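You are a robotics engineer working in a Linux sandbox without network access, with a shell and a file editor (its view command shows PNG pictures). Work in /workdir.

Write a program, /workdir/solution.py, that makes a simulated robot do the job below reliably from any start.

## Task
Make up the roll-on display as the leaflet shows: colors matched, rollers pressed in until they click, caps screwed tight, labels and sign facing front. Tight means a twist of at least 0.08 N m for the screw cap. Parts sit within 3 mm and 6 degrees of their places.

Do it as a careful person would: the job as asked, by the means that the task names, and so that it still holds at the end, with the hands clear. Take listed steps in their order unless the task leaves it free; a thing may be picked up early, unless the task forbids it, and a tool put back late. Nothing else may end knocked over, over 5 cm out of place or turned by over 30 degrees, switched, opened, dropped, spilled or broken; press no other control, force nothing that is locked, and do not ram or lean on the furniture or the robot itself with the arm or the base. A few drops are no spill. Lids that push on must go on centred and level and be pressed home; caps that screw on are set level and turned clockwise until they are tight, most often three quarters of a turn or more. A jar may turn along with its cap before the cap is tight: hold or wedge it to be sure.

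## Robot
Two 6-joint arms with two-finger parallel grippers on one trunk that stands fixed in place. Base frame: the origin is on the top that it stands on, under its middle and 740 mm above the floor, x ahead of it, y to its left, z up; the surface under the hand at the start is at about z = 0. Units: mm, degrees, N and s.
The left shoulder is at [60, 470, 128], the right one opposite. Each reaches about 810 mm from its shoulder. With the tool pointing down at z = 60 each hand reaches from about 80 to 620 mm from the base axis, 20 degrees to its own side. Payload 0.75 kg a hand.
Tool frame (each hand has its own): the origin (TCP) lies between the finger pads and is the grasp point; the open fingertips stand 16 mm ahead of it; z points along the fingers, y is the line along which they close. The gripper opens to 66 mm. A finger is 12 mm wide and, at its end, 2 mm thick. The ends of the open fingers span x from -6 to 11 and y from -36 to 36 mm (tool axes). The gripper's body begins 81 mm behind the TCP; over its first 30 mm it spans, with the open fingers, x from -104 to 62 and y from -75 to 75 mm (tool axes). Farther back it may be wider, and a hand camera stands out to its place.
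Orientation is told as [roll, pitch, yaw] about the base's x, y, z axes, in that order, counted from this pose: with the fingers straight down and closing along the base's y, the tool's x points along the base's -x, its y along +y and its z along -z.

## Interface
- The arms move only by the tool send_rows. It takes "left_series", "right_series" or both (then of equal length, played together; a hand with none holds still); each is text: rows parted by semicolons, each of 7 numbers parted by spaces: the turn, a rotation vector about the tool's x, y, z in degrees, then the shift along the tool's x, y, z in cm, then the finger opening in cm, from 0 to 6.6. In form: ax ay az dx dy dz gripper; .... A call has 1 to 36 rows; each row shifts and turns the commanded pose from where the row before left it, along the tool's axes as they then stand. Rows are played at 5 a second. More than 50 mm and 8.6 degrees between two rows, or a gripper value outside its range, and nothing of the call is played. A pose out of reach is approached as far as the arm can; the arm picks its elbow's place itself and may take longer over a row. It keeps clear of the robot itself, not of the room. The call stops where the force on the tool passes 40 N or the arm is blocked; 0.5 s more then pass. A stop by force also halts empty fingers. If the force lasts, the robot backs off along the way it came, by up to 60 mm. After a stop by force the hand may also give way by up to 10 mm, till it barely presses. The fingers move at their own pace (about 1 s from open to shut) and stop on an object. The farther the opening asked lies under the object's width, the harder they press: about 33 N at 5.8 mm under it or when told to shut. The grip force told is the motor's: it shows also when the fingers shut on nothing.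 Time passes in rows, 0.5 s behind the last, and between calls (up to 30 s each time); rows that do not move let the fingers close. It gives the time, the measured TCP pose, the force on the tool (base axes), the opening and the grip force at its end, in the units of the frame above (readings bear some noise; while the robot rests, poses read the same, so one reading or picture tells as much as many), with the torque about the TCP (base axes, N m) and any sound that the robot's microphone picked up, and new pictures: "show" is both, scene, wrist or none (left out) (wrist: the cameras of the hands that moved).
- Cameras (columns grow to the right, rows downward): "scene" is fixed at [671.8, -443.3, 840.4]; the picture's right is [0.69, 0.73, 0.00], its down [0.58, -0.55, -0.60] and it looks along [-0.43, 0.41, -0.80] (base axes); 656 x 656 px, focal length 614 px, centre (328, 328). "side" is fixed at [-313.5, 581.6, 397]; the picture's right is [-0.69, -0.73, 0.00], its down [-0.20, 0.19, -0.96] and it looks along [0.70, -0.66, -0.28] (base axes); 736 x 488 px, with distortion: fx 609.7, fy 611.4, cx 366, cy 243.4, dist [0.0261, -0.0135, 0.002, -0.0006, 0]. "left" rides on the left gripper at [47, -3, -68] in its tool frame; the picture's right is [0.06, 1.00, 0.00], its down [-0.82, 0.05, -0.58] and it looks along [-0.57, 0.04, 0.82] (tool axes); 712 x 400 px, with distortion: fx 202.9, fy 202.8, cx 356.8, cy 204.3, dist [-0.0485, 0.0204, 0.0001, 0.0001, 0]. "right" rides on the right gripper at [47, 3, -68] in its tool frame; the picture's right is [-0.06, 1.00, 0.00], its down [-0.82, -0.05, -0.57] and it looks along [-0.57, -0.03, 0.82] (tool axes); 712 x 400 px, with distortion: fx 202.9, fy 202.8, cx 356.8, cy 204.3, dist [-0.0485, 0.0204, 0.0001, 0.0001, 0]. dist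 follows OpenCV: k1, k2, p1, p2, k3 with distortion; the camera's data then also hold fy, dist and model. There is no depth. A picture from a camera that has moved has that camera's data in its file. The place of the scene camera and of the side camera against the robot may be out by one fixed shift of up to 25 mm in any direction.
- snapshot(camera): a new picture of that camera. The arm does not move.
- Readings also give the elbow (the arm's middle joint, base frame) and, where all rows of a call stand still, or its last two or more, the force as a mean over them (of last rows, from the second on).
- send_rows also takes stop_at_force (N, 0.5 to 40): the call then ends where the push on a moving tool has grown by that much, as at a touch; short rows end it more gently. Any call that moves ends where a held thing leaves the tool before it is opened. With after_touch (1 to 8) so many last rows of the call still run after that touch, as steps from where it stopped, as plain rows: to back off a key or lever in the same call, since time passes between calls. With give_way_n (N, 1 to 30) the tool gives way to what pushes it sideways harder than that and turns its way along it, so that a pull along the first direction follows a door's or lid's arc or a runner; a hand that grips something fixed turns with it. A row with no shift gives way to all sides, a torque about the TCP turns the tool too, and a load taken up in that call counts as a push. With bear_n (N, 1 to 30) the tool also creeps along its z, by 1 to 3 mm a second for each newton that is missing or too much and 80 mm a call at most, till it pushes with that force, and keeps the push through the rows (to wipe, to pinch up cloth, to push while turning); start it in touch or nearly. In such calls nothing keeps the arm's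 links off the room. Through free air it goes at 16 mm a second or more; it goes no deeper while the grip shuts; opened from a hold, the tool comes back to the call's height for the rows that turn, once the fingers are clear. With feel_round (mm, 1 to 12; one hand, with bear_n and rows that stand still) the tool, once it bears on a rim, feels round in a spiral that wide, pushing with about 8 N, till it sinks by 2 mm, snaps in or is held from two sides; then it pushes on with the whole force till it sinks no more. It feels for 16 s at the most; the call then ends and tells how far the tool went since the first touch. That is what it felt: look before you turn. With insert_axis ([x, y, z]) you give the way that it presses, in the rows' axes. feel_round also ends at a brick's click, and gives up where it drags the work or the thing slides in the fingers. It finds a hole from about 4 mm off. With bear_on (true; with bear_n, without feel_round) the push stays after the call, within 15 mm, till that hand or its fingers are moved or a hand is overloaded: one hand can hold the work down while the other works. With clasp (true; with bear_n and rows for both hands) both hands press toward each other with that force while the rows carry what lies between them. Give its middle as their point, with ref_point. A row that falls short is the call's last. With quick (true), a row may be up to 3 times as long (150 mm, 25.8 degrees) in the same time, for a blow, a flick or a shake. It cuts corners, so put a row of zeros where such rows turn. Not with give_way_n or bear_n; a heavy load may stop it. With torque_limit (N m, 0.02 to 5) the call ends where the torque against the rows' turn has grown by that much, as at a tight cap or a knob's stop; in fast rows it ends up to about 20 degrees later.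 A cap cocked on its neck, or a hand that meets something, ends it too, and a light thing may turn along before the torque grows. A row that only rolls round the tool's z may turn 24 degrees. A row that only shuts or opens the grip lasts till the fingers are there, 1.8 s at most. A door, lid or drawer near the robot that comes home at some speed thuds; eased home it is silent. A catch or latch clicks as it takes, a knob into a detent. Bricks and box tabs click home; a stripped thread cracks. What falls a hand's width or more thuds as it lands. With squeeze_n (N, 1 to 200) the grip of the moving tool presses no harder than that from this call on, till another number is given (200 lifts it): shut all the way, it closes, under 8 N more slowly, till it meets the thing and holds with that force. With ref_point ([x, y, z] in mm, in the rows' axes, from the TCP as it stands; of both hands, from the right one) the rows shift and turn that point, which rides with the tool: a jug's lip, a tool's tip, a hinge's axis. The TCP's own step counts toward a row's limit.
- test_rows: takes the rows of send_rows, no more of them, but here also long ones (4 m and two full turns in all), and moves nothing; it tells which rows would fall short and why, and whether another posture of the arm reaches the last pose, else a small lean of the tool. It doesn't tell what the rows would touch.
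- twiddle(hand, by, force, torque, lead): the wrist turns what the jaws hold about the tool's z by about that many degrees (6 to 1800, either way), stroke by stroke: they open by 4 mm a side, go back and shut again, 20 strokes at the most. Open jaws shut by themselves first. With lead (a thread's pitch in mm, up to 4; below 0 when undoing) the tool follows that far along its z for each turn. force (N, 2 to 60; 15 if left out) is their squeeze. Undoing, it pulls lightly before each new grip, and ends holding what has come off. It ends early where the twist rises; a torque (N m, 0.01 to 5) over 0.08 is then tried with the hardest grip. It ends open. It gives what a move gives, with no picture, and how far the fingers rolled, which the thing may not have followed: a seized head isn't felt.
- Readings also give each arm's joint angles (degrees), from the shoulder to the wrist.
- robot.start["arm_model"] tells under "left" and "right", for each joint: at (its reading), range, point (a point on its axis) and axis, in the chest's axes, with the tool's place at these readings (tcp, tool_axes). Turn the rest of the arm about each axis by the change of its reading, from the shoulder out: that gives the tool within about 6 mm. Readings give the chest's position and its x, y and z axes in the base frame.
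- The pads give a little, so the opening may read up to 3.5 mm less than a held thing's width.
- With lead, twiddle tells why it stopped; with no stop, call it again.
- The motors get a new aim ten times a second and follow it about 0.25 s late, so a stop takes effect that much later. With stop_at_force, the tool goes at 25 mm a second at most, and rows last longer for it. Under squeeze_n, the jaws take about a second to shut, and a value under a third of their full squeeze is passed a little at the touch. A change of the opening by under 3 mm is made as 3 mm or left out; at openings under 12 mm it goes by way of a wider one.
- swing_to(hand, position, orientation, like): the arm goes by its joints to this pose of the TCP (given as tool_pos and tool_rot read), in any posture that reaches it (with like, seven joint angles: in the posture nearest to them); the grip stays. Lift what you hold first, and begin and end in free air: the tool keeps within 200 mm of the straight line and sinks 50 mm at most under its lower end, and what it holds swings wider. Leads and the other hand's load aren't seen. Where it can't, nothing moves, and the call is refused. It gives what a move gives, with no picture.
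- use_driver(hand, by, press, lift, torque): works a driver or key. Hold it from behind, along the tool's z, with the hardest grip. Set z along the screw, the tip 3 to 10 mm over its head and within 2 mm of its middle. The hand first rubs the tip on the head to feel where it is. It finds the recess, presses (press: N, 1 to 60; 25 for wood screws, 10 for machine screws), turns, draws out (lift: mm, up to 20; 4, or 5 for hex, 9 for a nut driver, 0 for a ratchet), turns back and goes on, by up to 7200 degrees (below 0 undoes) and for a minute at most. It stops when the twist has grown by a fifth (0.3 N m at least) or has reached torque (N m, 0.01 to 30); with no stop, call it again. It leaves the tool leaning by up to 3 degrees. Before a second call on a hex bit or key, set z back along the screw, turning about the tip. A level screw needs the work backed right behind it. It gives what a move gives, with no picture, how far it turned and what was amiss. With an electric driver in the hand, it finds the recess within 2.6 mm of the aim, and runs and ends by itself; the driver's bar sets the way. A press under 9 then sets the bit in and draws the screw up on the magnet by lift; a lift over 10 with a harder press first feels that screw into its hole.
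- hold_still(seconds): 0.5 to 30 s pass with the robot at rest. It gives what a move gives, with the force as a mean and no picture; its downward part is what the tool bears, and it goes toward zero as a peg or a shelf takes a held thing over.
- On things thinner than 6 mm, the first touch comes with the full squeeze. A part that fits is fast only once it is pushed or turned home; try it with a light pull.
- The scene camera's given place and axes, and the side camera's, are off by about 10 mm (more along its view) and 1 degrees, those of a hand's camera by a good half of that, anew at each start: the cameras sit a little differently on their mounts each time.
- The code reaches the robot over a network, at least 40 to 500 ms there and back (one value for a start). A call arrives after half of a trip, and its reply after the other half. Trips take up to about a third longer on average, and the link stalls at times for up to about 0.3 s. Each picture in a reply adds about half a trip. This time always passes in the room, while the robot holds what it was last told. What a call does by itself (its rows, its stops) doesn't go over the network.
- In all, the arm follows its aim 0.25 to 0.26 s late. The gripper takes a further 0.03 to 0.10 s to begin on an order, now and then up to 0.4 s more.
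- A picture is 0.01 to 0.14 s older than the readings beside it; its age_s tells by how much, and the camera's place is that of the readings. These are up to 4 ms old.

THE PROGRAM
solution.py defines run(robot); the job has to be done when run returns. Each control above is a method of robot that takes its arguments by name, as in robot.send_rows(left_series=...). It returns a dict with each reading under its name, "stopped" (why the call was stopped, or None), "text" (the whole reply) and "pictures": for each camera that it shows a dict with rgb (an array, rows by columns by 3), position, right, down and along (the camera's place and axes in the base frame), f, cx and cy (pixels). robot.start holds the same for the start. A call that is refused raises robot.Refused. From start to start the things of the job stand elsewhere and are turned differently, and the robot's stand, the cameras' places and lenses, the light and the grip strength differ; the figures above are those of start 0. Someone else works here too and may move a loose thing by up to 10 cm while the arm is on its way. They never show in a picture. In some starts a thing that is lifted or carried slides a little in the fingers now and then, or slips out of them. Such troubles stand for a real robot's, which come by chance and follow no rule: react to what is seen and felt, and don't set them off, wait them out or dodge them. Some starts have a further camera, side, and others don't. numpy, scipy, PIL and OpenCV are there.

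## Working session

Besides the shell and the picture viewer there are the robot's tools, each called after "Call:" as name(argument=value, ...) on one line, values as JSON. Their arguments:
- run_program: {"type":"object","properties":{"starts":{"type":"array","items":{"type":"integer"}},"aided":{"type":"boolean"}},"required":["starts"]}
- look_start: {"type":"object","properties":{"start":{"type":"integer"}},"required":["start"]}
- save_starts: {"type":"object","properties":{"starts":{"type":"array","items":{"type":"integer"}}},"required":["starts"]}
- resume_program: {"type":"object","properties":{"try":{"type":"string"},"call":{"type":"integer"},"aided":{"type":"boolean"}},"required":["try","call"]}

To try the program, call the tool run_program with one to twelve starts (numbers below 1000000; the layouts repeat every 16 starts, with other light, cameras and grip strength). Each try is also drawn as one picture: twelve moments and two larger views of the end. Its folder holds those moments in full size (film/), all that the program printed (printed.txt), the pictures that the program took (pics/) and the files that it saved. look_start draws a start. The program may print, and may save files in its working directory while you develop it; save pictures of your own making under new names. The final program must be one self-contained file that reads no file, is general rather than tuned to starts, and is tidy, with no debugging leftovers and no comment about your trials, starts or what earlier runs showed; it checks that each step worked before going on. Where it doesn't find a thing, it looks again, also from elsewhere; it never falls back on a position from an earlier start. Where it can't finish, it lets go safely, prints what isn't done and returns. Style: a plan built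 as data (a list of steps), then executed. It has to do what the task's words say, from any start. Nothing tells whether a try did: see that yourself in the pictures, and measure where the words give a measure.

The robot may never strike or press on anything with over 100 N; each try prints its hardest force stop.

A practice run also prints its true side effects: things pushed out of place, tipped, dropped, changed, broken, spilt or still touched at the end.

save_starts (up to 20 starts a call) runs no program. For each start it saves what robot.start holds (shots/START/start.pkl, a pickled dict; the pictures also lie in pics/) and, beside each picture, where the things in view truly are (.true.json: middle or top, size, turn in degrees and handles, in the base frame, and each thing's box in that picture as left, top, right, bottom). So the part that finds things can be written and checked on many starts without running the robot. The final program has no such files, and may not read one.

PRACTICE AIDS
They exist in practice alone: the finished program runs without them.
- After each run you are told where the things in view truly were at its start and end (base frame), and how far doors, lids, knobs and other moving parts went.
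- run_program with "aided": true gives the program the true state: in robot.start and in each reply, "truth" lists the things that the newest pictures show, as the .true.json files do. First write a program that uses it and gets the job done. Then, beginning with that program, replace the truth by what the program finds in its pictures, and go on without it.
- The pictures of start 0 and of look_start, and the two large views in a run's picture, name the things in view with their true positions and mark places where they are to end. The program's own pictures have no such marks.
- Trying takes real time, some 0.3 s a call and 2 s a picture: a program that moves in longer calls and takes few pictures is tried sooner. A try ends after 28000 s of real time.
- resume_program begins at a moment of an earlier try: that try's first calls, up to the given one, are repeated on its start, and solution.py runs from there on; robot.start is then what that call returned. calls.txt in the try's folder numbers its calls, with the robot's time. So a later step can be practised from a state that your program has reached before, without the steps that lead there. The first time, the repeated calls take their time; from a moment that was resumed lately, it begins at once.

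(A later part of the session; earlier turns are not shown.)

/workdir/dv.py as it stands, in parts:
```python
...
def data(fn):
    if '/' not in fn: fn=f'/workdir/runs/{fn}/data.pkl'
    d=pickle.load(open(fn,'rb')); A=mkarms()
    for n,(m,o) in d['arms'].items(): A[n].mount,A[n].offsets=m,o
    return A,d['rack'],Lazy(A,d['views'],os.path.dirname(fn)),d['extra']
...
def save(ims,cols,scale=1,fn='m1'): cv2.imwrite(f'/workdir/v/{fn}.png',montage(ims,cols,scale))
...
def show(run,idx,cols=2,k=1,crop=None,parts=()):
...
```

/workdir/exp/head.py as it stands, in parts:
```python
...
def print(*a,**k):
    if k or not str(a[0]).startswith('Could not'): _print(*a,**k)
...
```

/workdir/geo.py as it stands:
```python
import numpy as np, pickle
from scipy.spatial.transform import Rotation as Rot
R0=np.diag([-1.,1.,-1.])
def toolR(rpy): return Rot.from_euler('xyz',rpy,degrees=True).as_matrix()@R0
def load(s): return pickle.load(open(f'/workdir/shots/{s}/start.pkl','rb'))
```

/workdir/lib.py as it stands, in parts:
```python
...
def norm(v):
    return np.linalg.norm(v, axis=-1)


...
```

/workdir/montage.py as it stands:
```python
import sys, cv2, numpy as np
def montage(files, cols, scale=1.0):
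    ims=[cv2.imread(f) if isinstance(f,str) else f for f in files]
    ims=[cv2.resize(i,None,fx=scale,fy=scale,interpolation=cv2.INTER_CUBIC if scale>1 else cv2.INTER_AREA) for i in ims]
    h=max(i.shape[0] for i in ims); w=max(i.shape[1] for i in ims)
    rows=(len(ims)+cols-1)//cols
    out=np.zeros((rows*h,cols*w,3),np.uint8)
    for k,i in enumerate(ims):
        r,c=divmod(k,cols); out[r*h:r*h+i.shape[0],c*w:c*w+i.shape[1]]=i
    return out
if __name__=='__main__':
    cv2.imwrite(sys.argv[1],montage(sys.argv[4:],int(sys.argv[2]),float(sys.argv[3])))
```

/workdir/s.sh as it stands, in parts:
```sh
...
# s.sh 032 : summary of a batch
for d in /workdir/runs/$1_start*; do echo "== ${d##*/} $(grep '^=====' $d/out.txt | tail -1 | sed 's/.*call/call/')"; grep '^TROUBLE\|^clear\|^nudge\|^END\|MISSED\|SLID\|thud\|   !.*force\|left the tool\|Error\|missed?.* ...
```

```bash
cd /workdir && grep -n '! 786' runs/037_start22/out.txt; awk '/! 786/{n=NR} {a[NR]=$0} END{for(i=n-25;i<n+25;i++) print a[i]}' runs/037_start22/out.txt | sed 's/np.float64//g; s/array//g; s/np\.//g; s/  */ /g' | cut -c1-250; sed -n 775,792p runs/037_start22/log.txt | cut -c1-200
```

```text
645:   ! 786 send_rows {'stopped in row 1 (right hand)': 'the force on the tool passed its limit at 47 N (the readings are from after the stop); the commanded pose is now the measured one'} stopped in row 1 (right hand): the force on the tool passed its limit at 47 N (the readings are from after the stop); the commanded pose is now the measured one
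 refit mint plug 33 0.65
 hover [-0. -0. -0.] [-0.8 -0.2 -0.2]
 pic 166 call 762
 refit mint plug 30 0.73
 hover [-0. -0. -0.] [ 0. 0.1 -0.3]
 at [ 0. 0.3 -0.1] [-0.4 -0.3 -0.1] 106.0715591844879
 ! 766 send_rows {'heard': 'snap'} None
press 0 24 -1.2 [-2.7 -2.8 25.7] snap
 pic 167 call 773
 refit mint bottle 27 0.91
 refit mint plug 34 0.82
gap mint plug [-0.3 -0.5 0. -0.1 0.1 0.6] bottle [ 0. -0. -0.4 1.9 0.6 -1. ] elev 31
===== press in the mint roller call 773 wall 901
 pic 168 call 775
locate juniper plug 1 [((0.87), ([ 186.6, -219.1, 8.5]), True_), ((0.86), ([ 186.7, -219.2, 8.6]), True_)]
end 3.45
plan juniper plug right direct 4.08 grip 17 tilts [-34, 60] [ 352.9 -175.3 75. ]
 pic 169 call 778
 refit juniper plug 44 0.92
 hover end 2.0
 hover [-0. -0. -4.5] [-0.4 0.3 -1. ]
 pic 170 call 780
 refit juniper plug 41 0.93
 hover [-0. -0. -3.] [-0.1 0.5 -0.7]
 at [-0.1 0.2 -0.4] [0.1 0.2 1.4] 14.421444431625588
 ! 786 send_rows {'stopped in row 1 (right hand)': 'the force on the tool passed its limit at 47 N (the readings are from after the stop); the commanded pose is now the measured one'} stopped in row 1 (right hand): the force on the tool passed its li
 shut 27.4 0.0
TROUBLE press in the juniper roller | the grip on the juniper plug is not right
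 pic 171 call 794
locate juniper plug 1 [((0.89), ([ 186.8, -219.3, 8.3]), True_), ((0.88), ([ 187. , -219.4, 6.4]), True_)]
end 2.69
plan juniper plug right direct 4.21 grip 20 tilts [-4, 90] [ 352.9 -175.3 75. ]
 pic 172 call 799
 refit juniper plug 33 0.9
 hover end 2.5
 hover [-0.1 -0. 2.4] [-0.7 -0.4 -1.3]
 pic 173 call 802
 refit juniper plug 37 0.91
 hover [ 0. 0. -0.5] [ 0.2 -0.1 -0.1]
 at [-0.2 0.3 -0.2] [0.7 0.5 1. ] 17.47003881603065
 shut 16.2 33.1
 pic 174 call 810
 held [(0.96), (0.97)] 49
 in hand [-0. 0.4 0.1] [ 0.3 -0. 0.4] 16.2
 pic 175 call 812
 held [(0.11), (0.92)] 47
 in hand [ 0. 0.9 -0.2] [ 0.1 -0.1 -0.1] 16.2
 pic 176 call 815
 held [(0.13), (0.87)] 46
 in hand [-0. 0.8 -0.1] [ 0. -0. -0.] 16.2
775 send_rows right 1244.5 rows 1 [194.9, -215.0, 110.4] [0.6, 4.8, 62.9] F [0.8, 3.8, -0.8] o 66.1 0.0
776 send_rows right 1253.8 rows 1 [194.1, -216.7, 110.2] [0.7, 4.9, 63.2] F [1.1, 1.8, -0.5] o 30.0 0.0
777 send_rows right 1258.2 rows 19 [189.7, -229.2, 58.6] [1.4, 35.0, -61.0] F [2.9, 1.7, -1.3] o 30.0 0.0
778 send_rows right 1259.0 rows 1 [189.6, -229.3, 58.7] [1.4, 35.1, -61.3] F [3.6, 2.9, -1.3] o 30.0 0.0
779 send_rows right 1260.4 rows 3 [187.5, -229.2, 36.1] [1.8, 35.0, -65.2] F [0.8, 0.4, 1.5] o 30.0 0.1
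780 send_rows right 1261.2 rows 1 [187.4, -229.4, 35.6] [1.8, 35.1, -65.3] F [0.1, 0.1, 1.1] o 30.0 0.0
781 send_rows right 1262.4 rows 2 [186.7, -229.4, 29.5] [1.6, 34.9, -68.3] F [0.9, -0.6, 1.5] o 30.0 0.0
782 send_rows right 1263.6 rows 3 [187.0, -228.7, 16.9] [1.9, 35.0, -68.3] F [2.0, -9.0, 14.7] o 30.5 1.3
783 send_rows right 1264.4 rows 1 [187.1, -228.6, 16.9] [2.0, 35.1, -68.2] F [-1.1, -9.5, 18.2] o 30.8 2.1
784 send_rows right 1265.3 rows 1 [187.2, -228.5, 16.9] [2.2, 35.2, -67.8] F [-1.8, -14.0, 18.6] o 31.1 3.5
785 send_rows right 1266.1 rows 1 [187.3, -228.3, 16.9] [2.2, 35.3, -68.1] F [-2.2, -17.6, 19.5] o 31.1 3.1
786 send_rows right 1267.0 rows 1 [185.4, -228.7, 17.0] [1.4, 35.3, -68.7] F [-2.6, -2.0, 4.2] o 27.4 0.0
787 send_rows right 1268.1 rows 1 [185.9, -228.3, 17.4] [1.9, 35.5, -68.1] F [-0.6, 0.5, 0.3] o 37.5 0.1
788 send_rows right 1269.8 rows 5 [183.2, -229.4, 40.6] [1.7, 35.7, -67.5] F [-1.2, 0.5, -3.2] o 37.5 0.1
789 send_rows right 1271.1 rows 3 [183.2, -230.1, 62.9] [1.6, 35.5, -68.0] F [0.6, 0.6, -2.4] o 37.5 0.0
790 hold_still right 1272.2 rows 1 [183.4, -229.9, 63.4] [1.6, 35.5, -68.0] F [-0.6, 0.0, -3.0] o 37.5 0.1
791 hold_still right 1273.4 rows 1 [183.5, -229.7, 64.1] [1.7, 35.5, -67.9] F [0.8, 0.2, -2.8] o 37.5 0.1
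792 send_rows right 1275.6 rows 8 [182.0, -231.4, 110.7] [2.0, 35.8, -67.0] F [-0.1, 0.4, -3.0] o 37.5 0.1
```

```bash
cd /workdir && sed -n 250,298p src/70_handling.py; cat src/40_arm.py
```

```text
        kind = 'head' if part.kind == 'plug' and self.on_bottle(part) else part.kind
        view = clearer(view, kind, part.color, T)
        T, count = fit_part([view], kind, part.color, T, spread, frame)
        score = agreement([view], kind, part.color, T)
        note('  refit', part.name, count, round(score, 2)) #D
        return T if score > (.35 if count >= 12 else .7) else None

    # ------------------------------------------------------------------------ picking

    def widest_opening(self, arm, part, T, width):
        tools, things = pose(place=np.outer((0, HOVER / 3, HOVER), Z)) @ T, self.obstacles(arm, [part])[1:]
        extras = np.array([20, 16, 12, 9, 6.5, 5, 4])
        gaps = [clearance(carried(tools, hand_balls(width + extra)), things).min() for extra in extras]
        return width + extras[np.minimum(gaps, extras / 2).argmax()]

    def check_heading(self, part, view, T):
        """See from close by that a lying part points the way that its grip was planned for."""
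        kind, color, planned = part.kind, part.color, part.pose
        if agreement([view], kind, color, T) < .72:
            score, other = self.search_near([view], part)
            T = other if score > agreement([view], kind, color, T) + .1 else T
        evidence = self.weigh_ends(part, [(view, T)])
        note('  hover end', round(evidence, 1)) #D
        if evidence < -1.3 or angle_between(T[:3, 2], planned[:3, 2]) > 14 * DEG:
            part.pose, part.views = T, [view]
            raise Trouble(f'the {part.name} lies otherwise than it seemed to')

    def close_in(self, arm, part, source, grip, width, hover=HOVER):
        """Bring the open fingers round a part, looking at it on the way down; gives its pose."""
        self.make_room(arm)
        opening = width and self.widest_opening(arm, part, source @ grip, width)
        arm.fingers(min(opening, arm.grip))
        self.travel(arm, self.reach(arm, arm.leaned(shift(z=hover) @ source @ grip, 12), arm.ik(source @ grip)))
        if opening > arm.grip:
            arm.fingers(opening)
        for height in (hover, 20):
            arm.settle(arm.leaned(shift(z=height) @ source @ grip, 12), 1.5, 2.5)
            view = self.look(arm)
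            seen = self.refit(view, part, source, CLOSE_UP)
            if seen is None or norm(seen[:3, 3] - source[:3, 3]) > 12:
                part.missed = True
                raise Trouble(f'the {part.name} has left its place')
            if any(other.missed and norm(other.middle - part.middle) < 260 for other in self.lying_about()):
                raise Trouble('something nearby has been moved')
            if height == hover and part.kind != 'sign' and is_lying(seen):
                self.check_heading(part, view, seen)
            note('  hover', log6(seen @ inv(source))[:3] / DEG, seen[:3, 3] - source[:3, 3]) #D
            part.pose = source = seen
        goal = arm.leaned(source @ grip, 6)

# ---------------------------------------------------------------------------- arms

OPEN, PAD_X, FINGERTIP = 66.0, 3.4, 16.6
SAG = np.array([0, 1.1, .62, 2, 2.7, 0]) * DEG
FRICTION = np.array([.2, .52, .46, .16, .27, .22]) * DEG
LOAD_FRICTION = np.array([0, .48, 0, 0, 0, 0]) * DEG
STILL = np.array([.05, .07, .07, .15, .12, .2]) * DEG


class Arm:
    """One arm: its readings, its calibration, and moves that allow for sag and friction."""

    def __init__(self, robot, name):
        self.robot, self.name = robot, name
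        self.side = 1 if name == 'left' else -1
        self.signs = np.array([-self.side, 1, 1, -self.side, 1, -self.side])
        self.shoulder = np.array([60, 470 * self.side, 128.0])
        self.parked = tool_pose((300, 450 * self.side, 270))
        self.offsets, self.trim = np.zeros(6), np.zeros(6)
        self.read(robot.start)
        along = unit(np.array([-.5736, .0344 * self.side, .8184]))
        down = unit(np.cross(along, [.06 * self.side, .998, 0]))
        self.nominal_mount = pose(np.stack([np.cross(down, along), down, along], 1),
                                  (47, -2.85 * self.side, -68.5))
        self.mount = self.nominal_mount
        self.aim, self.grip = None, OPEN
        self.held = self.grasp = self.source = self.width = None

    def read(self, reply):
        """Take the readings over; the told tool pose refines the rounded joint angles."""
        self.reply, self.opening = reply, reply[self.name + '_opening']
        self.force, self.torque = np.array(reply[self.name + '_force']), np.array(reply[self.name + '_ft_torque'])
        self.heard = str(reply.get('heard', ''))
        q = np.array(reply[self.name + '_joint angles'])[[0, 1, 3, 4, 5, 6]] * DEG * self.signs
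        frames = link_frames(self.shoulder, q)
        told = Rotation.from_euler('xyz', reply[self.name + '_tool_rot'], degrees=True).as_matrix()
        error = np.r_[Rotation.from_matrix(told @ FINGERS_DOWN @ frames[6, :3, :3].T).as_rotvec(),
                      reply[self.name + '_tool_pos'] - frames[6, :3, 3]]
        weight = np.array([573] * 3 + [10] * 3)
        self.q = q + np.linalg.lstsq(np.vstack([jacobian(frames) * weight[:, None], 573 * np.eye(6)]),
                                     np.r_[error * weight, np.zeros(6)], rcond=None)[0]

    def frames(self, q):
        return link_frames(self.shoulder, q + self.offsets)

    def fk(self, q):
        return self.frames(q)[..., 6, :, :]

    def ik(self, T, near=None):
        q = joint_angles(self.shoulder, T, None if near is None else near + self.offsets) - self.offsets
        return np.where(((q > JOINT_LOW) & (q < JOINT_HIGH)).all(-1, keepdims=True), q, np.nan)

    @property
    def tool(self):
        return self.fk(self.q)

    def leaned(self, T, most):
        """The pose leaned about the fingertips, no more than it takes to bring it within reach."""
        tips = pose(place=apply(T, Z * FINGERTIP))
        axis = unit(np.cross(Z, self.shoulder - T[:3, 3]))
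        poses = tips @ spin(axis, np.arange(0, most + .1, 1.5) * DEG) @ inv(tips) @ T
        reached = ~np.isnan(self.ik(poses)[:, :5]).any(1)
        return poses[reached.argmax()]

    def call(self, control, **options):
        try:
            self.read(getattr(self.robot, control)(**options))
        except self.robot.Refused as refusal:
            self.aim = None
            raise NoWay(f'the {self.name} arm refuses: {refusal}') from refusal

    def send(self, steps, **options):
        """Play rows of (turn, shift) in the tool's frame, with the grip as it is."""
        rows = [' '.join(f'{v:.5f}' for v in (*step[:3] / DEG, *step[3:] / 10, self.grip / 10)) for step in steps]
        self.call('send_rows', **{self.name + '_series': ';'.join(rows)}, **options)

    def look(self):
        self.send(np.zeros((1, 6)), show='wrist')
        return View(self, self.reply['pictures'][self.name])

    def lead(self, q, heading):
        """How far each joint's aim must lie beyond q for the joint to come to rest there."""
        frames = self.frames(q)
        joints = frames[:6, :3, 3]
        axes = jacobian(frames)[:3].T
        load = sum(share * dot(np.cross(frames[k, :3, 3] - joints, -Z), axes) * (np.arange(6) < k)
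                   for k, share in ((2, .3), (4, .25), (5, .45))) / 300
        return -SAG * load + self.trim + heading * (FRICTION + LOAD_FRICTION * np.abs(load))

    def swing(self, aim):
        """Go to a joint aim by an absolute command, which makes the commanded pose known."""
        T = link_frames(self.shoulder, aim)[6]
        R = T[:3, :3] @ FINGERS_DOWN
        yaw = np.arctan2(R[1, 0], R[0, 0])
        rest = rot(-Z * yaw) @ R
        angles = [np.arctan2(-rest[1, 2], rest[1, 1]), np.arctan2(-rest[2, 0], rest[0, 0]), yaw]
        self.call('swing_to', hand=self.name, position=T[:3, 3].tolist(), orientation=np.degrees(angles).tolist(),
                  like=np.insert(aim * self.signs / DEG, 2, 0).tolist())
        self.aim = None if self.reply['stopped'] else aim

    def play(self, aims, pace=30.0):
        """Send the commanded pose through joint aims, at most pace mm a row."""
        if self.aim is None:
            self.swing(self.q + self.lead(self.q, 0))
            if self.aim is None:
                raise Trouble(f'the {self.name} arm is blocked')
        path = [self.aim]
        for aim in aims:
            ends = link_frames(self.shoulder, np.linspace(path[-1], aim, 9))[:, 6]
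            steps = log6(inv(ends[:-1]) @ ends[1:])
            count = 8 * max(norm(steps[:, 3:]).max() / pace, norm(steps[:, :3]).max() / (7.5 * DEG),
                            np.abs(aim - path[-1]).max() / (8 * 9 * DEG))
            path += list(np.linspace(path[-1], aim, int(count) + 2)[1:])
        poses = link_frames(self.shoulder, np.array(path))[:, 6]
        steps, self.aim = log6(inv(poses[:-1]) @ poses[1:]), None
        for first in range(0, len(steps), 36):
            self.send(steps[first:first + 36])
            if self.reply['stopped']:
                raise Trouble(f'the {self.name} arm was stopped: {self.reply["stopped"]}')
            if 'out of reach' in self.reply['text'] and np.abs(self.q - path[min(first + 36, len(steps))]).max() > 5 * DEG:
                raise NoWay(f'the {self.name} arm falls short')
        self.aim = path[-1]

    def follow(self, path, pace=30.0):
        """Move the joints through a path in free air."""
        aims, last = [], self.q
        for q in path:
            heading = np.sign(q - last) * (np.abs(q - last) > STILL)
            if np.abs(q - last).max() > 1.5 * DEG:
                aims.append(last + self.lead(last, .7 * heading))
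            aims.append(q + self.lead(q, heading))
            last = q
        self.play(aims, pace)
        self.trim += .12 * np.clip(last - self.q, -.4 * DEG, .4 * DEG)

    def line(self, goal, spacing=25.0):
        """Joint path of a straight tool move from here to a pose."""
        step, path = log6(inv(self.tool) @ goal), [self.q]
        count = int(max(norm(step[3:]) / spacing, norm(step[:3]) / (10 * DEG))) + 1
        for k in range(count):
            path.append(self.ik(self.tool @ exp6(step * (k + 1) / count), path[-1]))
            if np.isnan(path[-1]).any():
                raise NoWay(f'the {self.name} arm cannot reach along its line')
        return path[1:]

    def move(self, goal, pace=20.0):
        self.follow(self.line(goal), pace)

    def settle(self, goal, across=.8, along=2.0, point=(0, 0, 0), tries=8):
        """Correct the tool's pose until a point on it is right, level and in height."""
        for done in range(tries):
            error = apply(goal, point) - apply(self.tool, point)
            turn = norm(log6(inv(self.tool) @ goal)[:3])
            in_touch = done and norm(error) > 3 and self.force @ unit(error) < -9
            if in_touch or (norm(error[:2]) < across and abs(error[2]) < along and turn < .8 * DEG):
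                return
            self.move(goal)

    def fingers(self, opening, squeeze=200):
        self.grip = opening
        self.send(np.zeros((1, 6)), squeeze_n=squeeze)
```

```bash
cd /workdir && cat > t12.py <<'E'
import glob,re,numpy as np
pat=re.compile(r'(\d+) (\w+) (\w+) ([\d.]+) rows (\d+) (\[.*?\]) (\[.*?\]) F (\[.*?\]) o ([\d.-]+) ([\d.-]+)')
for f in sorted(glob.glob('runs/03[67]_start*/log.txt')):
    R=[pat.match(l).groups() for l in open(f) if pat.match(l)]
    out=[]
    for a,b in zip(R,R[1:]):
        Fa=np.array(eval(a[7])); Fb=np.array(eval(b[7]))
        if a[2]==b[2] and float(a[9])<8 and (float(b[9])>15 or float(b[8])<float(a[8])-2) and (np.linalg.norm(Fa)>11 or np.linalg.norm(Fb)>14):
            out.append(f'   {b[0]} {b[2]} z{eval(a[5])[2]} rot{a[6]} F{a[7]} -> {b[7]} o {a[8]}->{b[8]}')
    mx=max((np.linalg.norm(eval(r[7])),r[0]) for r in R)
    print(f.split('/')[1],'max',round(mx[0]),mx[1]); print('\n'.join(out)) if out else 0
E
timeout 100 python3 t12.py
```

```text
036_start14 max 18 108
036_start5 max 12 151
037_start16 max 27 787
   1012 right z23.4 rot[16.4, -0.7, -160.5] F[-2.1, -0.2, 20.7] -> [-0.9, 4.1, 9.3] o 45.6->25.1
037_start17 max 26 532
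037_start18 max 29 651
037_start19 max 26 646
   545 left z19.6 rot[0.7, 14.1, -144.9] F[0.5, -7.9, 14.3] -> [-1.0, -2.1, 11.1] o 37.1->16.4
037_start20 max 27 673
   698 left z15.3 rot[4.8, 45.6, 13.2] F[2.8, 5.4, 14.3] -> [1.7, 2.7, 10.4] o 37.7->17.5
   801 right z16.3 rot[-1.8, -7.5, 40.7] F[-0.8, -0.9, 15.1] -> [0.7, -2.0, 9.8] o 37.0->16.3
   1034 right z19.7 rot[17.6, -26.5, 146.9] F[2.8, -1.7, 12.0] -> [2.8, 0.6, 7.1] o 46.6->25.2
037_start21 max 26 597
   517 right z23.3 rot[19.7, 46.0, 168.9] F[-4.5, 0.8, 17.8] -> [-0.4, 1.5, 8.2] o 35.9->17.7
037_start22 max 27 670
   522 left z8.0 rot[1.5, 19.0, -5.6] F[1.7, -0.4, 14.7] -> [1.7, 0.8, 13.2] o 36.1->16.2
   631 right z16.9 rot[3.0, 34.0, 145.5] F[-3.0, 2.8, 10.4] -> [-3.1, 2.0, 9.3] o 30.0->17.4
   786 right z16.9 rot[2.2, 35.3, -68.1] F[-2.2, -17.6, 19.5] -> [-2.6, -2.0, 4.2] o 31.1->27.4
037_start23 max 27 481
   1096 right z18.4 rot[-22.7, -46.4, -63.9] F[-4.9, -2.6, 20.5] -> [2.5, -2.9, 8.9] o 45.2->25.5
037_start24 max 27 664
   628 right z19.7 rot[-14.5, 14.1, -54.6] F[1.5, -13.1, 21.9] -> [2.4, -3.6, 11.2] o 35.3->16.0
037_start29 max 27 658
   625 right z15.3 rot[16.8, 8.4, -73.1] F[-1.4, -2.4, 11.8] -> [-2.0, -2.9, 6.1] o 37.3->16.2
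037_start30 max 27 723
037_start31 max 26 381
   449 left z17.3 rot[-0.1, -15.6, -67.1] F[-3.7, 4.0, 12.0] -> [-0.4, 1.7, 11.2] o 36.6->16.5
   533 right z32.5 rot[0.3, -2.9, 72.8] F[-2.1, -3.6, 21.5] -> [-0.3, -0.2, 19.8] o 22.4->11.2
   722 right z32.9 rot[0.6, 6.7, -96.7] F[-2.6, -7.4, 23.3] -> [1.1, -1.5, 16.0] o 21.8->0.0
```

```bash
cd /workdir && timeout 100 python3 -c "
from dv import *
show('037_start22',[169,170,171,173],2,2,(220,500,100,330))
"
```

```text
(no output)
```

View /workdir/v/m1.png

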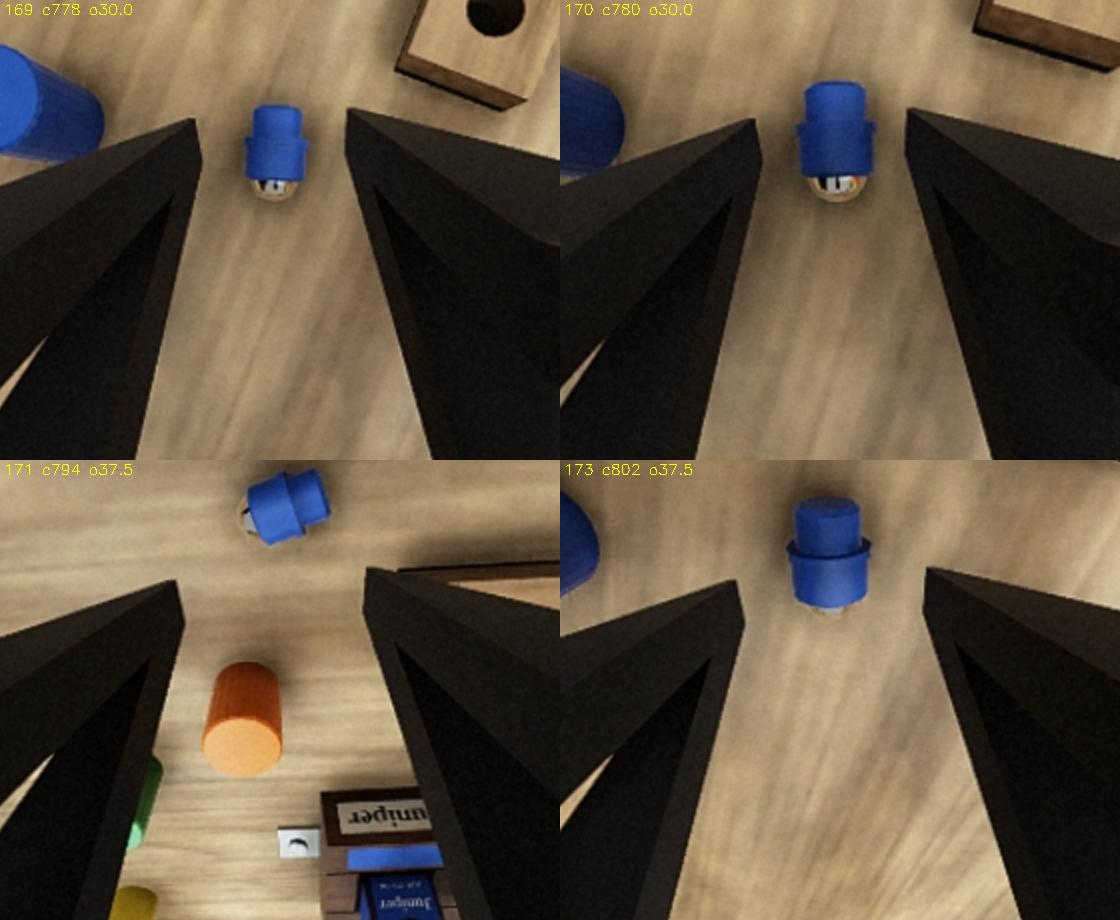

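```bash
cd /workdir && for s in 16 22 29; do echo "== $s"; grep -B9 -A4 'TROUBLE.*has left its place' runs/037_start$s/out.txt | sed 's/np.float64//g; s/array//g; s/np\.//g; s/  */ /g' | cut -c1-200; done
```

```text
== 16
clear? juniper plug 6.0
 pic 27 call 72
locate lavender bottle 1 [((0.87), ([389.7, 363.4, 37.4]), False_), ((0.87), ([389.7, 363.4, 37.4]), False_)]
logo [nan 0. nan 0.]
 pic 28 call 74
logo [ 1. 0. nan 0.]
plan lavender bottle left direct 0.84 grip 3 tilts [0, 0] [351.6 116.7 8. ]
 pic 29 call 78
 refit lavender bottle 11 0.27
TROUBLE stand the lavender bottle in its pocket | the lavender bottle has left its place
 pic 30 call 83
 pic 31 call 85
find lavender bottle 0.55 None
 pic 32 call 88
== 22
 touch -2.0 [-0.2 0.2 -1.6] [-0.8 0.2 3.9]
 touch -4.5 [-0.2 0.2 -1.6] [-2.1 -1.8 10.6]
clear? lemon plug 5.0
 pic 32 call 100
locate lavender bottle 1 [((0.79), ([394.5, 351.9, 37.6]), False_), ((0.78), ([394.5, 351.9, 37.6]), False_)]
logo [0.8 nan nan 0. ]
plan lavender bottle left direct 0.84 grip 3 tilts [0, 0] [351.4 114.7 8. ]
 pic 33 call 103
 refit lavender bottle 0 0.6
TROUBLE stand the lavender bottle in its pocket | the lavender bottle has left its place
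 pic 34 call 108
 pic 35 call 110
find lavender bottle 0.55 None
 pic 36 call 113
--
find lavender bottle 0.58 (([395.2, 350.9, 37.8]), False_)
 pic 43 call 133
locate rose bottle 1 [((0.72), ([226.3, 309.6, 39. ]), False_), ((0.72), ([226. , 309.8, 39.5]), False_)]
 pic 44 call 135
locate rose bottle 2 [((0.82), ([227.7, 308.8, 37.5]), False_), ((0.82), ([227.6, 308.7, 37.6]), False_)]
logo [ 0. nan 0. 0.]
plan rose bottle left direct 1.17 grip 3 tilts [0, 0] [351.7 56.7 8. ]
 pic 45 call 138
 refit rose bottle 0 0.49
TROUBLE stand the rose bottle in its pocket | the rose bottle has left its place
 pic 46 call 143
 pic 47 call 145
find rose bottle 0.55 None
 pic 48 call 148
--
 rack 62 [-0.3 0.2 -0.1]
check bottle (([-0. , -0.1, 1. ]), ([ 2. , 0.5, -1.3]), ([ 1., nan, nan, nan]))
===== stand the juniper bottle in its pocket call 401 wall 577
 pic 96 call 404
locate lavender bottle 1 [((0.81), ([394.2, 351.6, 37.6]), False_), ((0.78), ([394.2, 351.9, 37.6]), False_)]
logo [0.4 nan nan 0. ]
plan lavender bottle left direct 0.96 grip 3 tilts [-1, 0] [351.4 114.7 8. ]
 pic 97 call 407
 refit lavender bottle 0 0.57
TROUBLE stand the lavender bottle in its pocket | the lavender bottle has left its place
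 pic 98 call 412
 pic 99 call 414
find lavender bottle 0.55 None
 pic 100 call 417
== 29
 pic 136 call 669
end 1.37
plan lavender cap right direct 6.71 grip 31 tilts [50, -40] [409.3 67.4 72. ]
 pic 137 call 672
 refit lavender cap 32 0.93
 hover end 2.6
 hover [-0. 0. -0.] [1.6 0.5 0.6]
 pic 138 call 674
 refit lavender cap 20 0.29
TROUBLE screw on the lavender cap | the lavender cap has left its place
 pic 139 call 680
 pic 140 call 682
find lavender cap 0.87 (([ 477.8, -315.7, 13.7]), True_)
 pic 141 call 684
```

```bash
cd /workdir && timeout 100 python3 -c "
from dv import *
import shutil
ims=[]
for run,idx in (('037_start16',[27,29]),('037_start22',[32,33,45,97]),('037_start29',[137,138])):
    A,rack,V,extra=data(f'runs/{run}/data.pkl')
    for i in idx:
        im=np.ascontiguousarray(V[i].rgb[...,::-1]); cv2.putText(im,f'{run} {i}',(3,14),0,.5,(0,255,255)); ims.append(im)
save(ims,2)
"
```

```text
(no output)
```

View /workdir/v/m1.png

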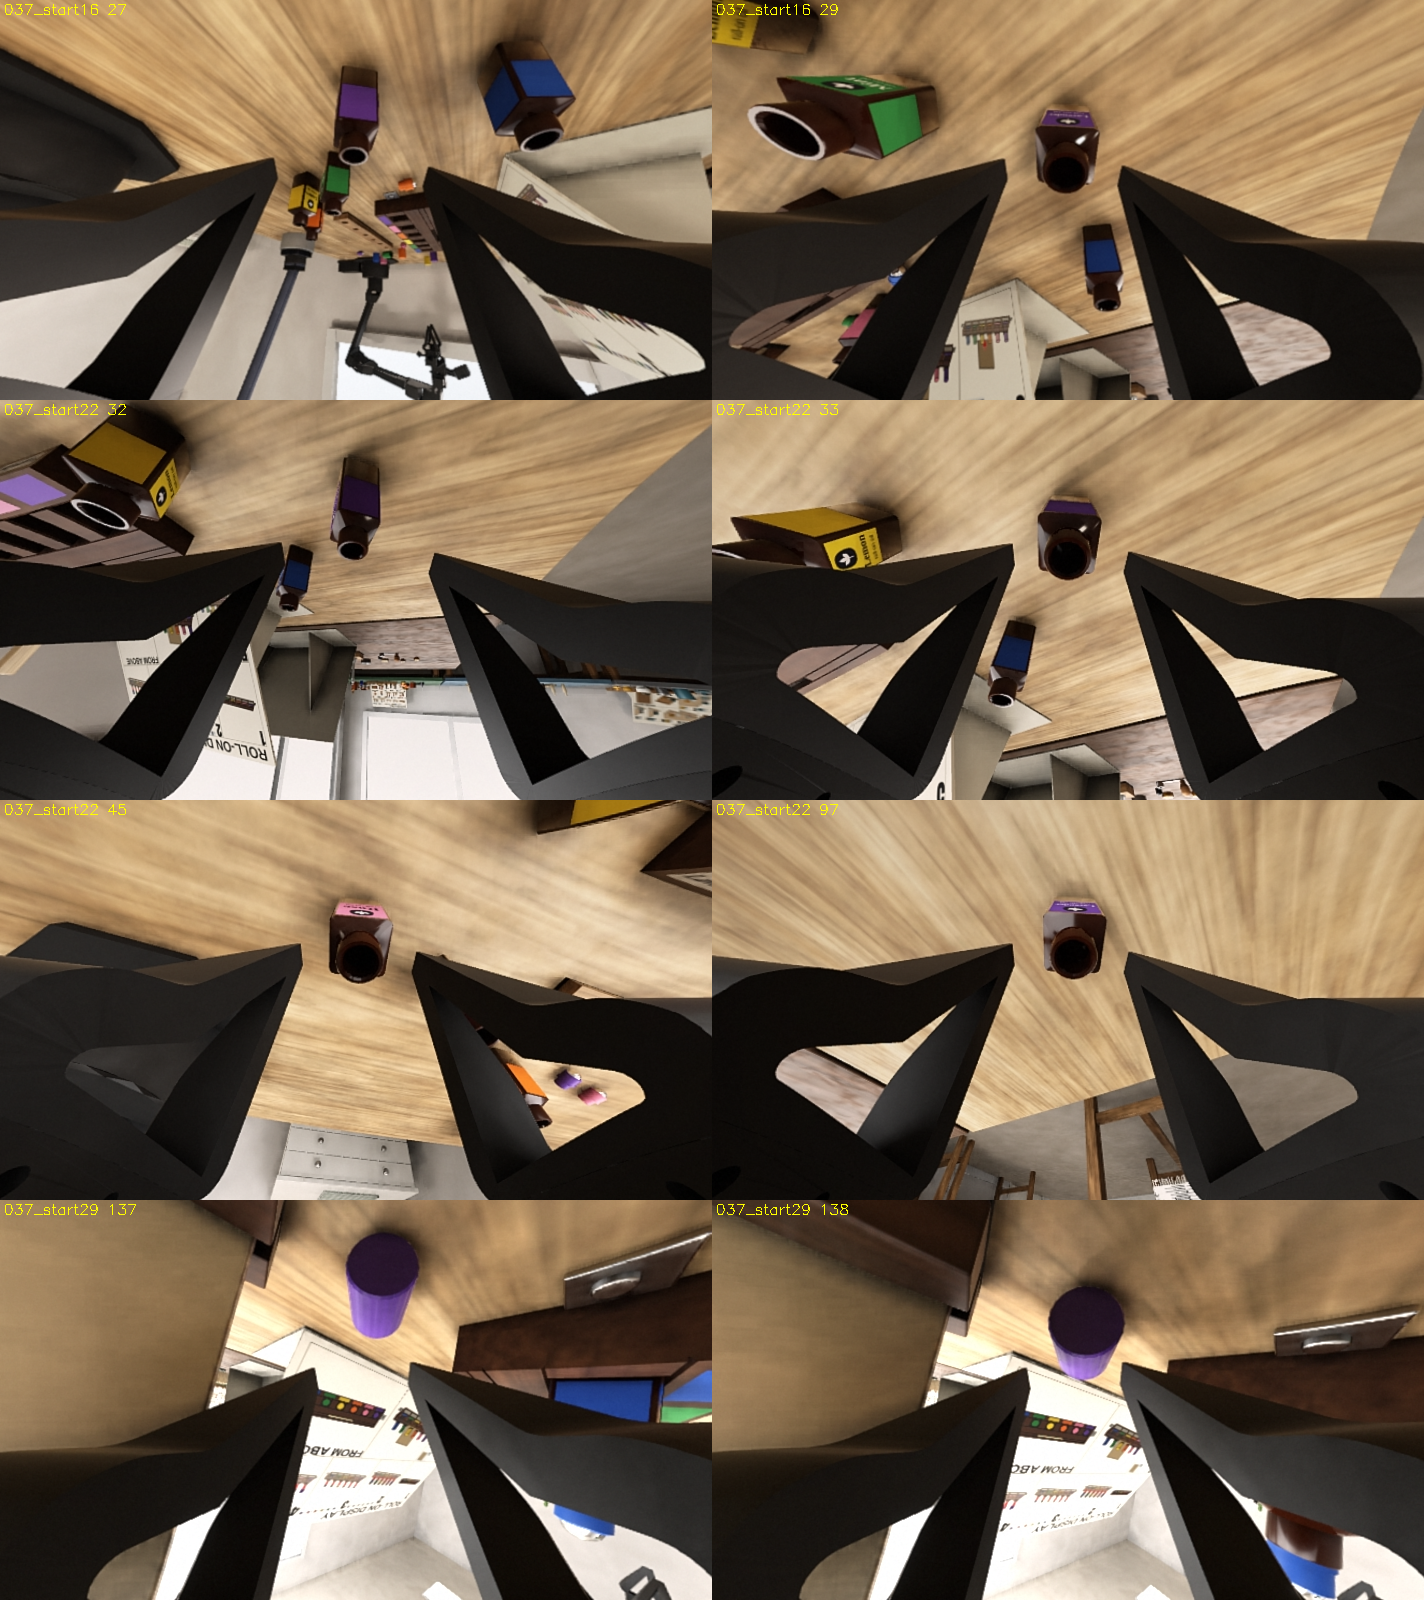

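```bash
cd /workdir && cat src/30_parts.py
```

```text
# ---------------------------------------------------------------------------- shapes of the parts
# A part's frame lies in the middle of its foot, z up as it stands in the display, its front to -x.

class Turned:
    """A round part whose colored body is a stack of cylinders (radius, bottom, top)."""

    def __init__(self, stack, height, ball=None):
        self.stack, self.height, self.ball = np.array(stack, float), height, ball
        self.radius = self.stack[:, 0].max()
        self.colored_middle = self.stack[-1, 2] / 2

    @staticmethod
    def ring(count):
        angles = np.arange(count) * 2 * np.pi / count
        return np.stack([np.cos(angles), np.sin(angles), 0 * angles], 1)

    def faces(self, eye):
        return [np.vstack([self.ring(12) * r + Z * z for z in (low, high)]) for r, low, high in self.stack]

    def covers(self, eye):
        """What is not colored and lies in front of the colored body."""
        if not self.ball or eye[2] < self.height - self.ball:
            return []
        return [np.vstack([self.ring(10) * self.ball * np.cos(a) + Z * (self.height - self.ball * (1 - np.sin(a)))
                           for a in (.2, .7, 1.2)])]

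    def unsure(self, eye):
        return []

    def hits(self, eye, points):
        rays, hit = points - eye, False
        a, b = dot(rays[:, :2], rays[:, :2]) + 1e-9, rays[:, :2] @ eye[:2]
        for r, *heights in self.stack:
            square = b * b - a * (eye[:2] @ eye[:2] - r * r)
            root = np.sqrt(np.abs(square))
            ends = np.sort((np.array(heights)[:, None] - eye[2]) / (rays[:, 2] + 1e-9), 0)
            hit = hit | ((square > 0) & (np.maximum((-b - root) / a, ends[0]) < np.minimum((-b + root) / a, ends[1])))
        return hit

    def outline(self, eye):
        """Points of the colored outline as seen from the eye, with its direction and outward."""
        ring, rows = self.ring(40), []
        for r, low, high in self.stack:
            for z, end in ((low, -1), (high, 1)):
                rows.append((ring * r + Z * z, np.cross(Z, ring), ring * r + Z * end * (high - low) / 2))
            if norm(eye[:2]) > 1.1 * r and high - low > 3:
                heights = np.arange(low + 1.5, high - 1, 1.3)[:, None] * Z
                for side in (1, -1):
                    out = rot(Z * (np.arctan2(eye[1], eye[0]) + side * np.arccos(r / norm(eye[:2])))) @ X
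                    rows.append((heights + out * r, 0 * heights + Z, 0 * heights + out))
        points, along, away = (np.vstack(column) for column in zip(*rows))
        outward = unit(np.cross(along, points - eye))
        outward *= np.sign(dot(outward, away))[:, None]
        seen = ~self.hits(eye, points + .12 * outward)
        if self.ball:
            rays, middle = unit(points - eye), Z * (self.height - self.ball) - eye
            seen &= (norm(np.cross(rays, middle)) > self.ball + .7) | (rays @ middle > norm(points - eye))
        return points[seen], along[seen], outward[seen]


class Bottle:
    """A square bottle with a colored label on each side."""
    height, radius, colored_middle, logo = 76.0, 15.0, 39.0, 46.5
    sides = spin(Z, np.arange(4) * np.pi / 2)
    label = np.array([(-15.1, y, z) for y, z in ((-12.8, 22.2), (12.8, 22.2), (12.8, 55.9), (-12.8, 55.9))])
    edges = edge_points(list(zip(label, np.roll(label, -1, 0), (10, 12, 10, 12), (-Z, Y, Z, -Y))))

    def facing(self, eye, least):
        return [side for side in self.sides if unit(apply(inv(side), eye) - self.label.mean(0))[0] < -least]

    def faces(self, eye):
        return [apply(side, self.label) for side in self.facing(eye, .1)]

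    def covers(self, eye):
        return []

    def unsure(self, eye):
        """What may or may not be colored: the logo's spot, and the glass that mirrors the rack's patches."""
        spots = (Turned.ring(8)[:, [2, 0, 1]] * 7.5 + (-15.1, 0, self.logo),
                 [(-15.1, y, z) for y in (-15, 15) for z in (0, 21.5)])
        return [apply(side, spot) for side in self.facing(eye, .1) for spot in spots]

    def outline(self, eye):
        points, along, outward = self.edges
        rows = [(apply(s, points), apply(s, along), apply(s, outward)) for s in self.facing(eye, .17)]
        return [np.vstack(column) for column in zip(*rows, [np.zeros((0, 3))] * 3)]


SHAPES = {'bottle': Bottle(),
          'plug': Turned(((7.45, .45, 9), (9.4, 9, 10.5), (8.72, 10.5, 20.75)), 27, ball=7),
          'cap': Turned(((13.5, .15, 33.95),), 34)}
OUTLINES = dict(SHAPES, head=Turned(SHAPES['plug'].stack[1:], 27, ball=7))  # what shows of a plug in a neck
NECK = Turned(((10, 64, 76),), 76)
PLUGGED_NECK = Turned(((10, 64, 76), (9.4, 76, 77.5), (8.72, 77.5, 87.75)), 94, ball=7)
SEATS = {'plug': 67.0, 'cap': 64.0}  # heights on the bottle when they are home


def resting(kind, x, y, heading, lying, floor=0.0):
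    """Pose of a part that stands, or lies with its top toward the heading, centred over (x, y)."""
    shape = SHAPES[kind]
    if not lying:
        return standing(x, y, heading, floor)
    dip = 4 * DEG if kind == 'plug' else 0
    return (standing(x, y, heading, floor + shape.radius - 4 * np.sin(dip)) @ spin(Y, np.pi / 2 + dip)
            @ shift(z=-shape.height / 2))


def middle_of(kind, T):
    return apply(T, Z * OUTLINES[kind].height / 2)


def is_lying(T):
    return abs(T[2, 2]) < .6


def turned_round(kind, T):
    """The pose of a part with the ends of its colored body swapped."""
    middle = pose(place=apply(T, Z * SHAPES[kind].colored_middle))
    return middle @ spin(Z if is_lying(T) else X, np.pi) @ inv(middle) @ T


def overlap(view, kind, color, T):
    """How well a pose matches the color in a view (0 to 1), and the pixels that say so."""
    local = apply(inv(T), view.eye)
    if (T[:3, 3] - view.eye) @ view.camera[:3, 2] < 25:
        return 0, 0
    faces = [view.project(apply(T, face)) for face in OUTLINES[kind].faces(local)]
    if not faces:
        return 0, 0
    pixels = np.vstack(faces)
    margin = 2 + .15 * np.ptp(pixels, axis=0).min()
    (x0, y0), (x1, y1) = np.int32(np.clip([pixels.min(0) - margin, pixels.max(0) + margin + 1], 0, view.size))
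    if x1 <= x0 or y1 <= y0:
        return 0, 0
    classes = view.classes[y0:y1, x0:x1]
    drawn = np.zeros(classes.shape, np.uint8)
    layers = [(1, face) for face in faces] + [
        (mark, view.project(apply(T, face)))
        for mark, group in ((0, OUTLINES[kind].covers(local)), (2, OUTLINES[kind].unsure(local))) for face in group]
    for mark, face in layers:
        inset = face.mean(0) + (face - face.mean(0)) * (1 - .45 / max(norm(face - face.mean(0)).mean(), 1))
        cv2.fillConvexPoly(drawn, cv2.convexHull(np.int32(np.clip(inset - (x0, y0), -9999, 9999) * 16)), mark, shift=4)
    drawn, seen = (drawn == 1) & (classes != HIDDEN), (classes == color) & (drawn != 2)
    return (drawn & seen).sum() / max((drawn | seen).sum(), 1), drawn.sum()


def clearer(view, kind, color, T):
    """The view, or its copy with the color told by hue alone if that shows a part more fully."""
    other = view.by_hue(color)
    return other if overlap(other, kind, color, T)[0] > overlap(view, kind, color, T)[0] + .08 else view


def agreement(views, kind, color, T):
    """Overlap in the better views; a part may be hidden behind another one in the rest."""
    scores = np.array([overlap(view, kind, color, T) for view in views], float).reshape(-1, 2)
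    scores = scores[scores[:, 1] >= 25]
    if not len(scores):
        return 0.0
    weights = np.sqrt(scores[:, 1]) * (.15 + scores[:, 0])
    return weights @ scores[:, 0] / (weights.sum() + 1.5)


EDGE_BIAS = .18  # pixels by which a colored outline shows too far in


def measure_outline(view, kind, color, T, reach):
    """Where the part's colored outline is found in a view, within reach mm of the pose."""
    points, along, outward = OUTLINES[kind].outline(apply(inv(T), view.eye))
    if len(points):
        camera = inv(T) @ view.camera
        pixels, normals, width = view.normals(points, along, outward, camera)
        span = int(np.clip(reach * np.median(width), 2, 30)) + 3
        steps = np.arange(-span, span + 1.0)
        own = view.classes_at(pixels[:, None] + normals[:, None] * steps[:, None]) == color
        sums = np.cumsum(np.pad(own, ((0, 0), (1, 0))), 1)
        drop = 2 * sums[:, 3:-3] - sums[:, :-6] - sums[:, 6:]
        offsets = steps[3:-2] - .5
        best = (drop - .9 * np.abs(offsets) / span).argmax(1)
        found, strength = view.find_edges(pixels + normals * offsets[best][:, None], normals, 2.5)
        good = ((drop[np.arange(len(best)), best] >= 2) & (strength > 2) & view.inside(found)
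                & (view.classes_at(found + 2 * normals) != HIDDEN)
                & np.any([view.classes_at(found - depth * normals) == color for depth in (2, 3)], 0))
        return points[good], (found + EDGE_BIAS * normals)[good], normals[good]
    return points, np.zeros((0, 2)), np.zeros((0, 2))


# How far a pose may be off: turns about x, y, z, then shifts along them.
ON_TABLE = np.array([.4 * DEG, .4 * DEG, 25 * DEG, 15, 15, .4])
CLOSE_UP = np.array([.2 * DEG, .2 * DEG, 25 * DEG, 15, 15, .8])
IN_HAND = np.array([.4 * DEG, .8 * DEG, .4 * DEG, 2, .3, .35])  # z along the line of sight
SLIPPED = np.array([.8 * DEG, 6 * DEG, .8 * DEG, 6, .3, 6])
IN_RACK = np.array([.1 * DEG, .1 * DEG, .5 * DEG, 2.5, 2.5, 1])


def fit_pose(views, measure, T, frame, spread, reaches=(5, 2.5, 1.2, 1)):
    """Move a pose about a frame, within a spread, till its edges lie on those that are measured.

    All edges may show a little too far out or in. Gives the pose and the number of edge points
    that agree with it.
    """
    def moved(v):
        return frame @ exp6(v) @ inv(frame) @ T

    change, count, spread = np.zeros(7), 0, np.r_[spread, .25]
    for reach in reaches:
        seen = [(view, *measure(view, moved(change), reach)) for view in views]
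        if sum(len(s[1]) for s in seen) < 8:
            return T, 0

        def misfit(v):
            now = moved(v)
            return np.concatenate([(dot(view.project(apply(now, points)) - found, normals) + v[6]) / .6
                                   for view, points, found, normals in seen] + [np.repeat(v / spread / 3, 9)])

        change, errors, _ = solve(misfit, change, np.r_[POSE_SCALE, 1], 1, 2)
        count = (np.abs(errors[:-63]) < 2).sum()
    return moved(change), count


def fit_part(views, kind, color, T, spread=ON_TABLE, frame=None, reaches=(5, 2.5, 1.2, 1)):
    if frame is None:
        frame = pose(place=middle_of(kind, T))
        spread = spread * [1, 1, 1 if kind == 'bottle' or is_lying(T) else .004, 1, 1, 1]
    return fit_pose(views, lambda view, now, reach: measure_outline(view, kind, color, now, reach),
                    T, frame, spread, reaches)


def best_views(views, kind, color, T, count):
    scores = [np.prod(np.power(overlap(view, kind, color, T), (1, .5))) for view in views]
    return [views[i] for i in np.argsort(scores)[::-1][:count] if scores[i] > 0]


def color_blobs(view, color):
    mask = cv2.morphologyEx(np.uint8(view.classes == color), cv2.MORPH_CLOSE, np.ones((3, 3), np.uint8))
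    _, _, stats, middles = cv2.connectedComponentsWithStats(mask)
    return [(middle, area) for middle, area in zip(middles[1:], stats[1:, 4]) if area >= 20]


def open_views(views, kind, T, ground):
    """The views in which the ground doesn't hide a part."""
    point = apply(T, Z * (SHAPES[kind].colored_middle + 8 * (not is_lying(T))))
    eyes = np.array([view.eye for view in views])
    rays = point + unit(eyes - point)[:, None] * np.arange(3, 60, 3.0)[:, None]
    return [view for view, free in zip(views, (ground(rays) < rays[..., 2]).all(1)) if free]


def guess_poses(views, kind, color, ground, allowed):
    """Rough poses at rest (score, pose, lying, floor) for the blobs of a color, the best first."""
    shape, guesses = SHAPES[kind], []
    for view in views:
        for (pixel, area), lying, floor in itertools.product(color_blobs(view, color), (False, True), FLOORS):
            place = view.on_plane(pixel, floor + (shape.radius if lying else shape.colored_middle))
            if kind == 'bottle':
                place += unit((place - view.eye) * [1, 1, 0]) * (-8 if lying else 12)
            if norm(place - view.eye) < 560 and ground(place) == floor and allowed(place):
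                T = resting(kind, *place[:2], np.arctan2(*(place - view.eye)[1::-1]), lying, floor)
                score, pixels = overlap(view, kind, color, T)
                if score > .15 and .3 < area / pixels < 2.5:
                    guesses.append((np.sqrt(area) * score, T, lying, floor))
    rough = []
    for _, T, lying, floor in sorted(guesses, key=lambda g: -g[0]):
        if not any(lying == way and norm(T[:3, 3] - other[:3, 3]) < 9 for _, other, way, _ in rough):
            rough.append((agreement(open_views(views, kind, T, ground), kind, color, T), T, lying, floor))
    return sorted(rough, key=lambda g: -g[0])


def fit_headings(views, kind, color, place, lying, floor, spread, count):
    """Poses at rest near a place, fitted from some of the most likely headings."""
    headings = np.arange(0, 360 if lying else 90 if kind == 'bottle' else 1, 22.5) * DEG
    options = sorted((resting(kind, *place[:2], heading, lying, floor) for heading in headings),
                     key=lambda option: -agreement(views, kind, color, option))
    return [fit_part(views, kind, color, option, spread)[0] for option in options[:count]]


def search_part(views, kind, color, ground, allowed, close=False):
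    """Poses at rest that match the views, as (score, pose), the best first.

    ground(points) is the height of what a part would rest on; allowed(place) limits the search.
    """
    found, tried = [], []
    for rough, T, lying, floor in guess_poses(views, kind, color, ground, allowed):
        place = middle_of(kind, T)
        if len(tried) > 7 or rough < .12:
            break
        repeats = sum(way == lying and norm(place - other) < 25 for other, way in tried)
        if repeats > 1:
            continue
        tried.append((place, lying))
        shown = open_views(views, kind, T, ground)
        likelihood = .12 * (floor == POCKET_FLOOR) - .1 * (lying and kind == 'bottle')
        for option in fit_headings(best_views(shown, kind, color, T, 4), kind, color, place, lying, floor,
                                   CLOSE_UP if close else ON_TABLE, 12 if close and not repeats else 3 if lying else 1):
            if abs(middle_of(kind, option)[2] - place[2]) < 7 and allowed(middle_of(kind, option)):
                found.append((agreement(shown, kind, color, option) + likelihood, option))
    return sorted(found, key=lambda f: -f[0])


def logo_shares(aligned, color):
    """For each side of a bottle, how much of the logo's spot is not colored; NaN if unseen.

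    aligned holds views, each with the bottle's pose as it shows it.
    """
    spot = np.array([(-15.1, y, Bottle.logo + z) for y in range(-4, 5) for z in range(-4, 5)], float)
    rim = np.array([(-15.1, y, z) for y in (-10.5, -9, 9, 10.5) for z in np.arange(43, 54, 1.5)])
    sums, weights = np.zeros(4), np.zeros(4)
    for (view, T), k in itertools.product(aligned, range(4)):
        side = T @ Bottle.sides[k]
        eye = apply(inv(side), view.eye) - spot.mean(0)
        inner, outer = view.classes_of(apply(side, spot)), view.classes_of(apply(side, rim))
        size = -eye[0] / dot(eye, eye) * 13 * view.focal[0]
        if -unit(eye)[0] > .25 and size > 3.5 and (outer == color).mean() > .7 and (inner != HIDDEN).all():
            sums[k] += size ** 2 * (inner != color).mean()
            weights[k] += size ** 2
    return sums / np.where(weights > 0, weights, np.nan)


def foot_evidence(view, kind, color, T):
    """How much a view speaks for a part's foot being at the foot of a pose."""
    eye = apply(inv(T), view.eye)
    size = min(view.focal[0] / norm(eye), 1.6) ** 2
    if kind == 'plug':  # a thin stem here, and a shiny ball at the other end
        T = fit_part([view], kind, color, T, CLOSE_UP)[0]
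        ball = apply(T, np.vstack([Turned.ring(8) * r + Z * z for r in (1, 3) for z in (22.5, 24.5)]))
        return size * (overlap(view, kind, color, T)[0] / .15 + (view.classes_of(ball) == PALE).mean())
    if kind == 'bottle':  # broad glass here, darker and redder than the table beside the neck
        corners = apply(T, np.vstack([apply(side, [(-15, y, z) for y in (-12.5, 12.5) for z in (3, 5, 7, 9)])
                                      for side in Bottle.sides]))
        corners = corners[corners[:, 2] > T[2, 3] + 14]
        if abs(unit(eye - Z * Bottle.colored_middle)[2]) > .4 or (view.classes_of(corners) == HIDDEN).any():
            return np.nan
        red, green, blue = np.median(view.colors_at(view.project(corners)), 0) + 5
        return 3.5 * (red - green) / (abs(red - blue) + 8) - np.log(green)
    disc = apply(T, np.vstack([Turned.ring(16) * r for r in (2, 5, 7.5)]))  # a cap is open, and so darker, here
    if unit(eye)[2] > -.35 or (view.classes_of(disc) == HIDDEN).any():
        return 0.0
    inner, rim = (view.colors_at(view.project(points)).max(1) for points in (disc, apply(T, Turned.ring(24) * 12)))
    darkest_closed = .5 if COLORS[color] in ('lavender', 'mint', 'juniper') else .62
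    return size * np.clip((darkest_closed - np.percentile(inner, 25) / np.median(rim)) / .12, -1, 1)


def end_evidence(aligned, kind, color):
    """Above 1 where a part's ends are clearly as its pose says, below -1 where they are swapped."""
    return np.nansum([foot_evidence(view, kind, color, T) - foot_evidence(view, kind, color, turned_round(kind, T))
                      for view, T in aligned])
```

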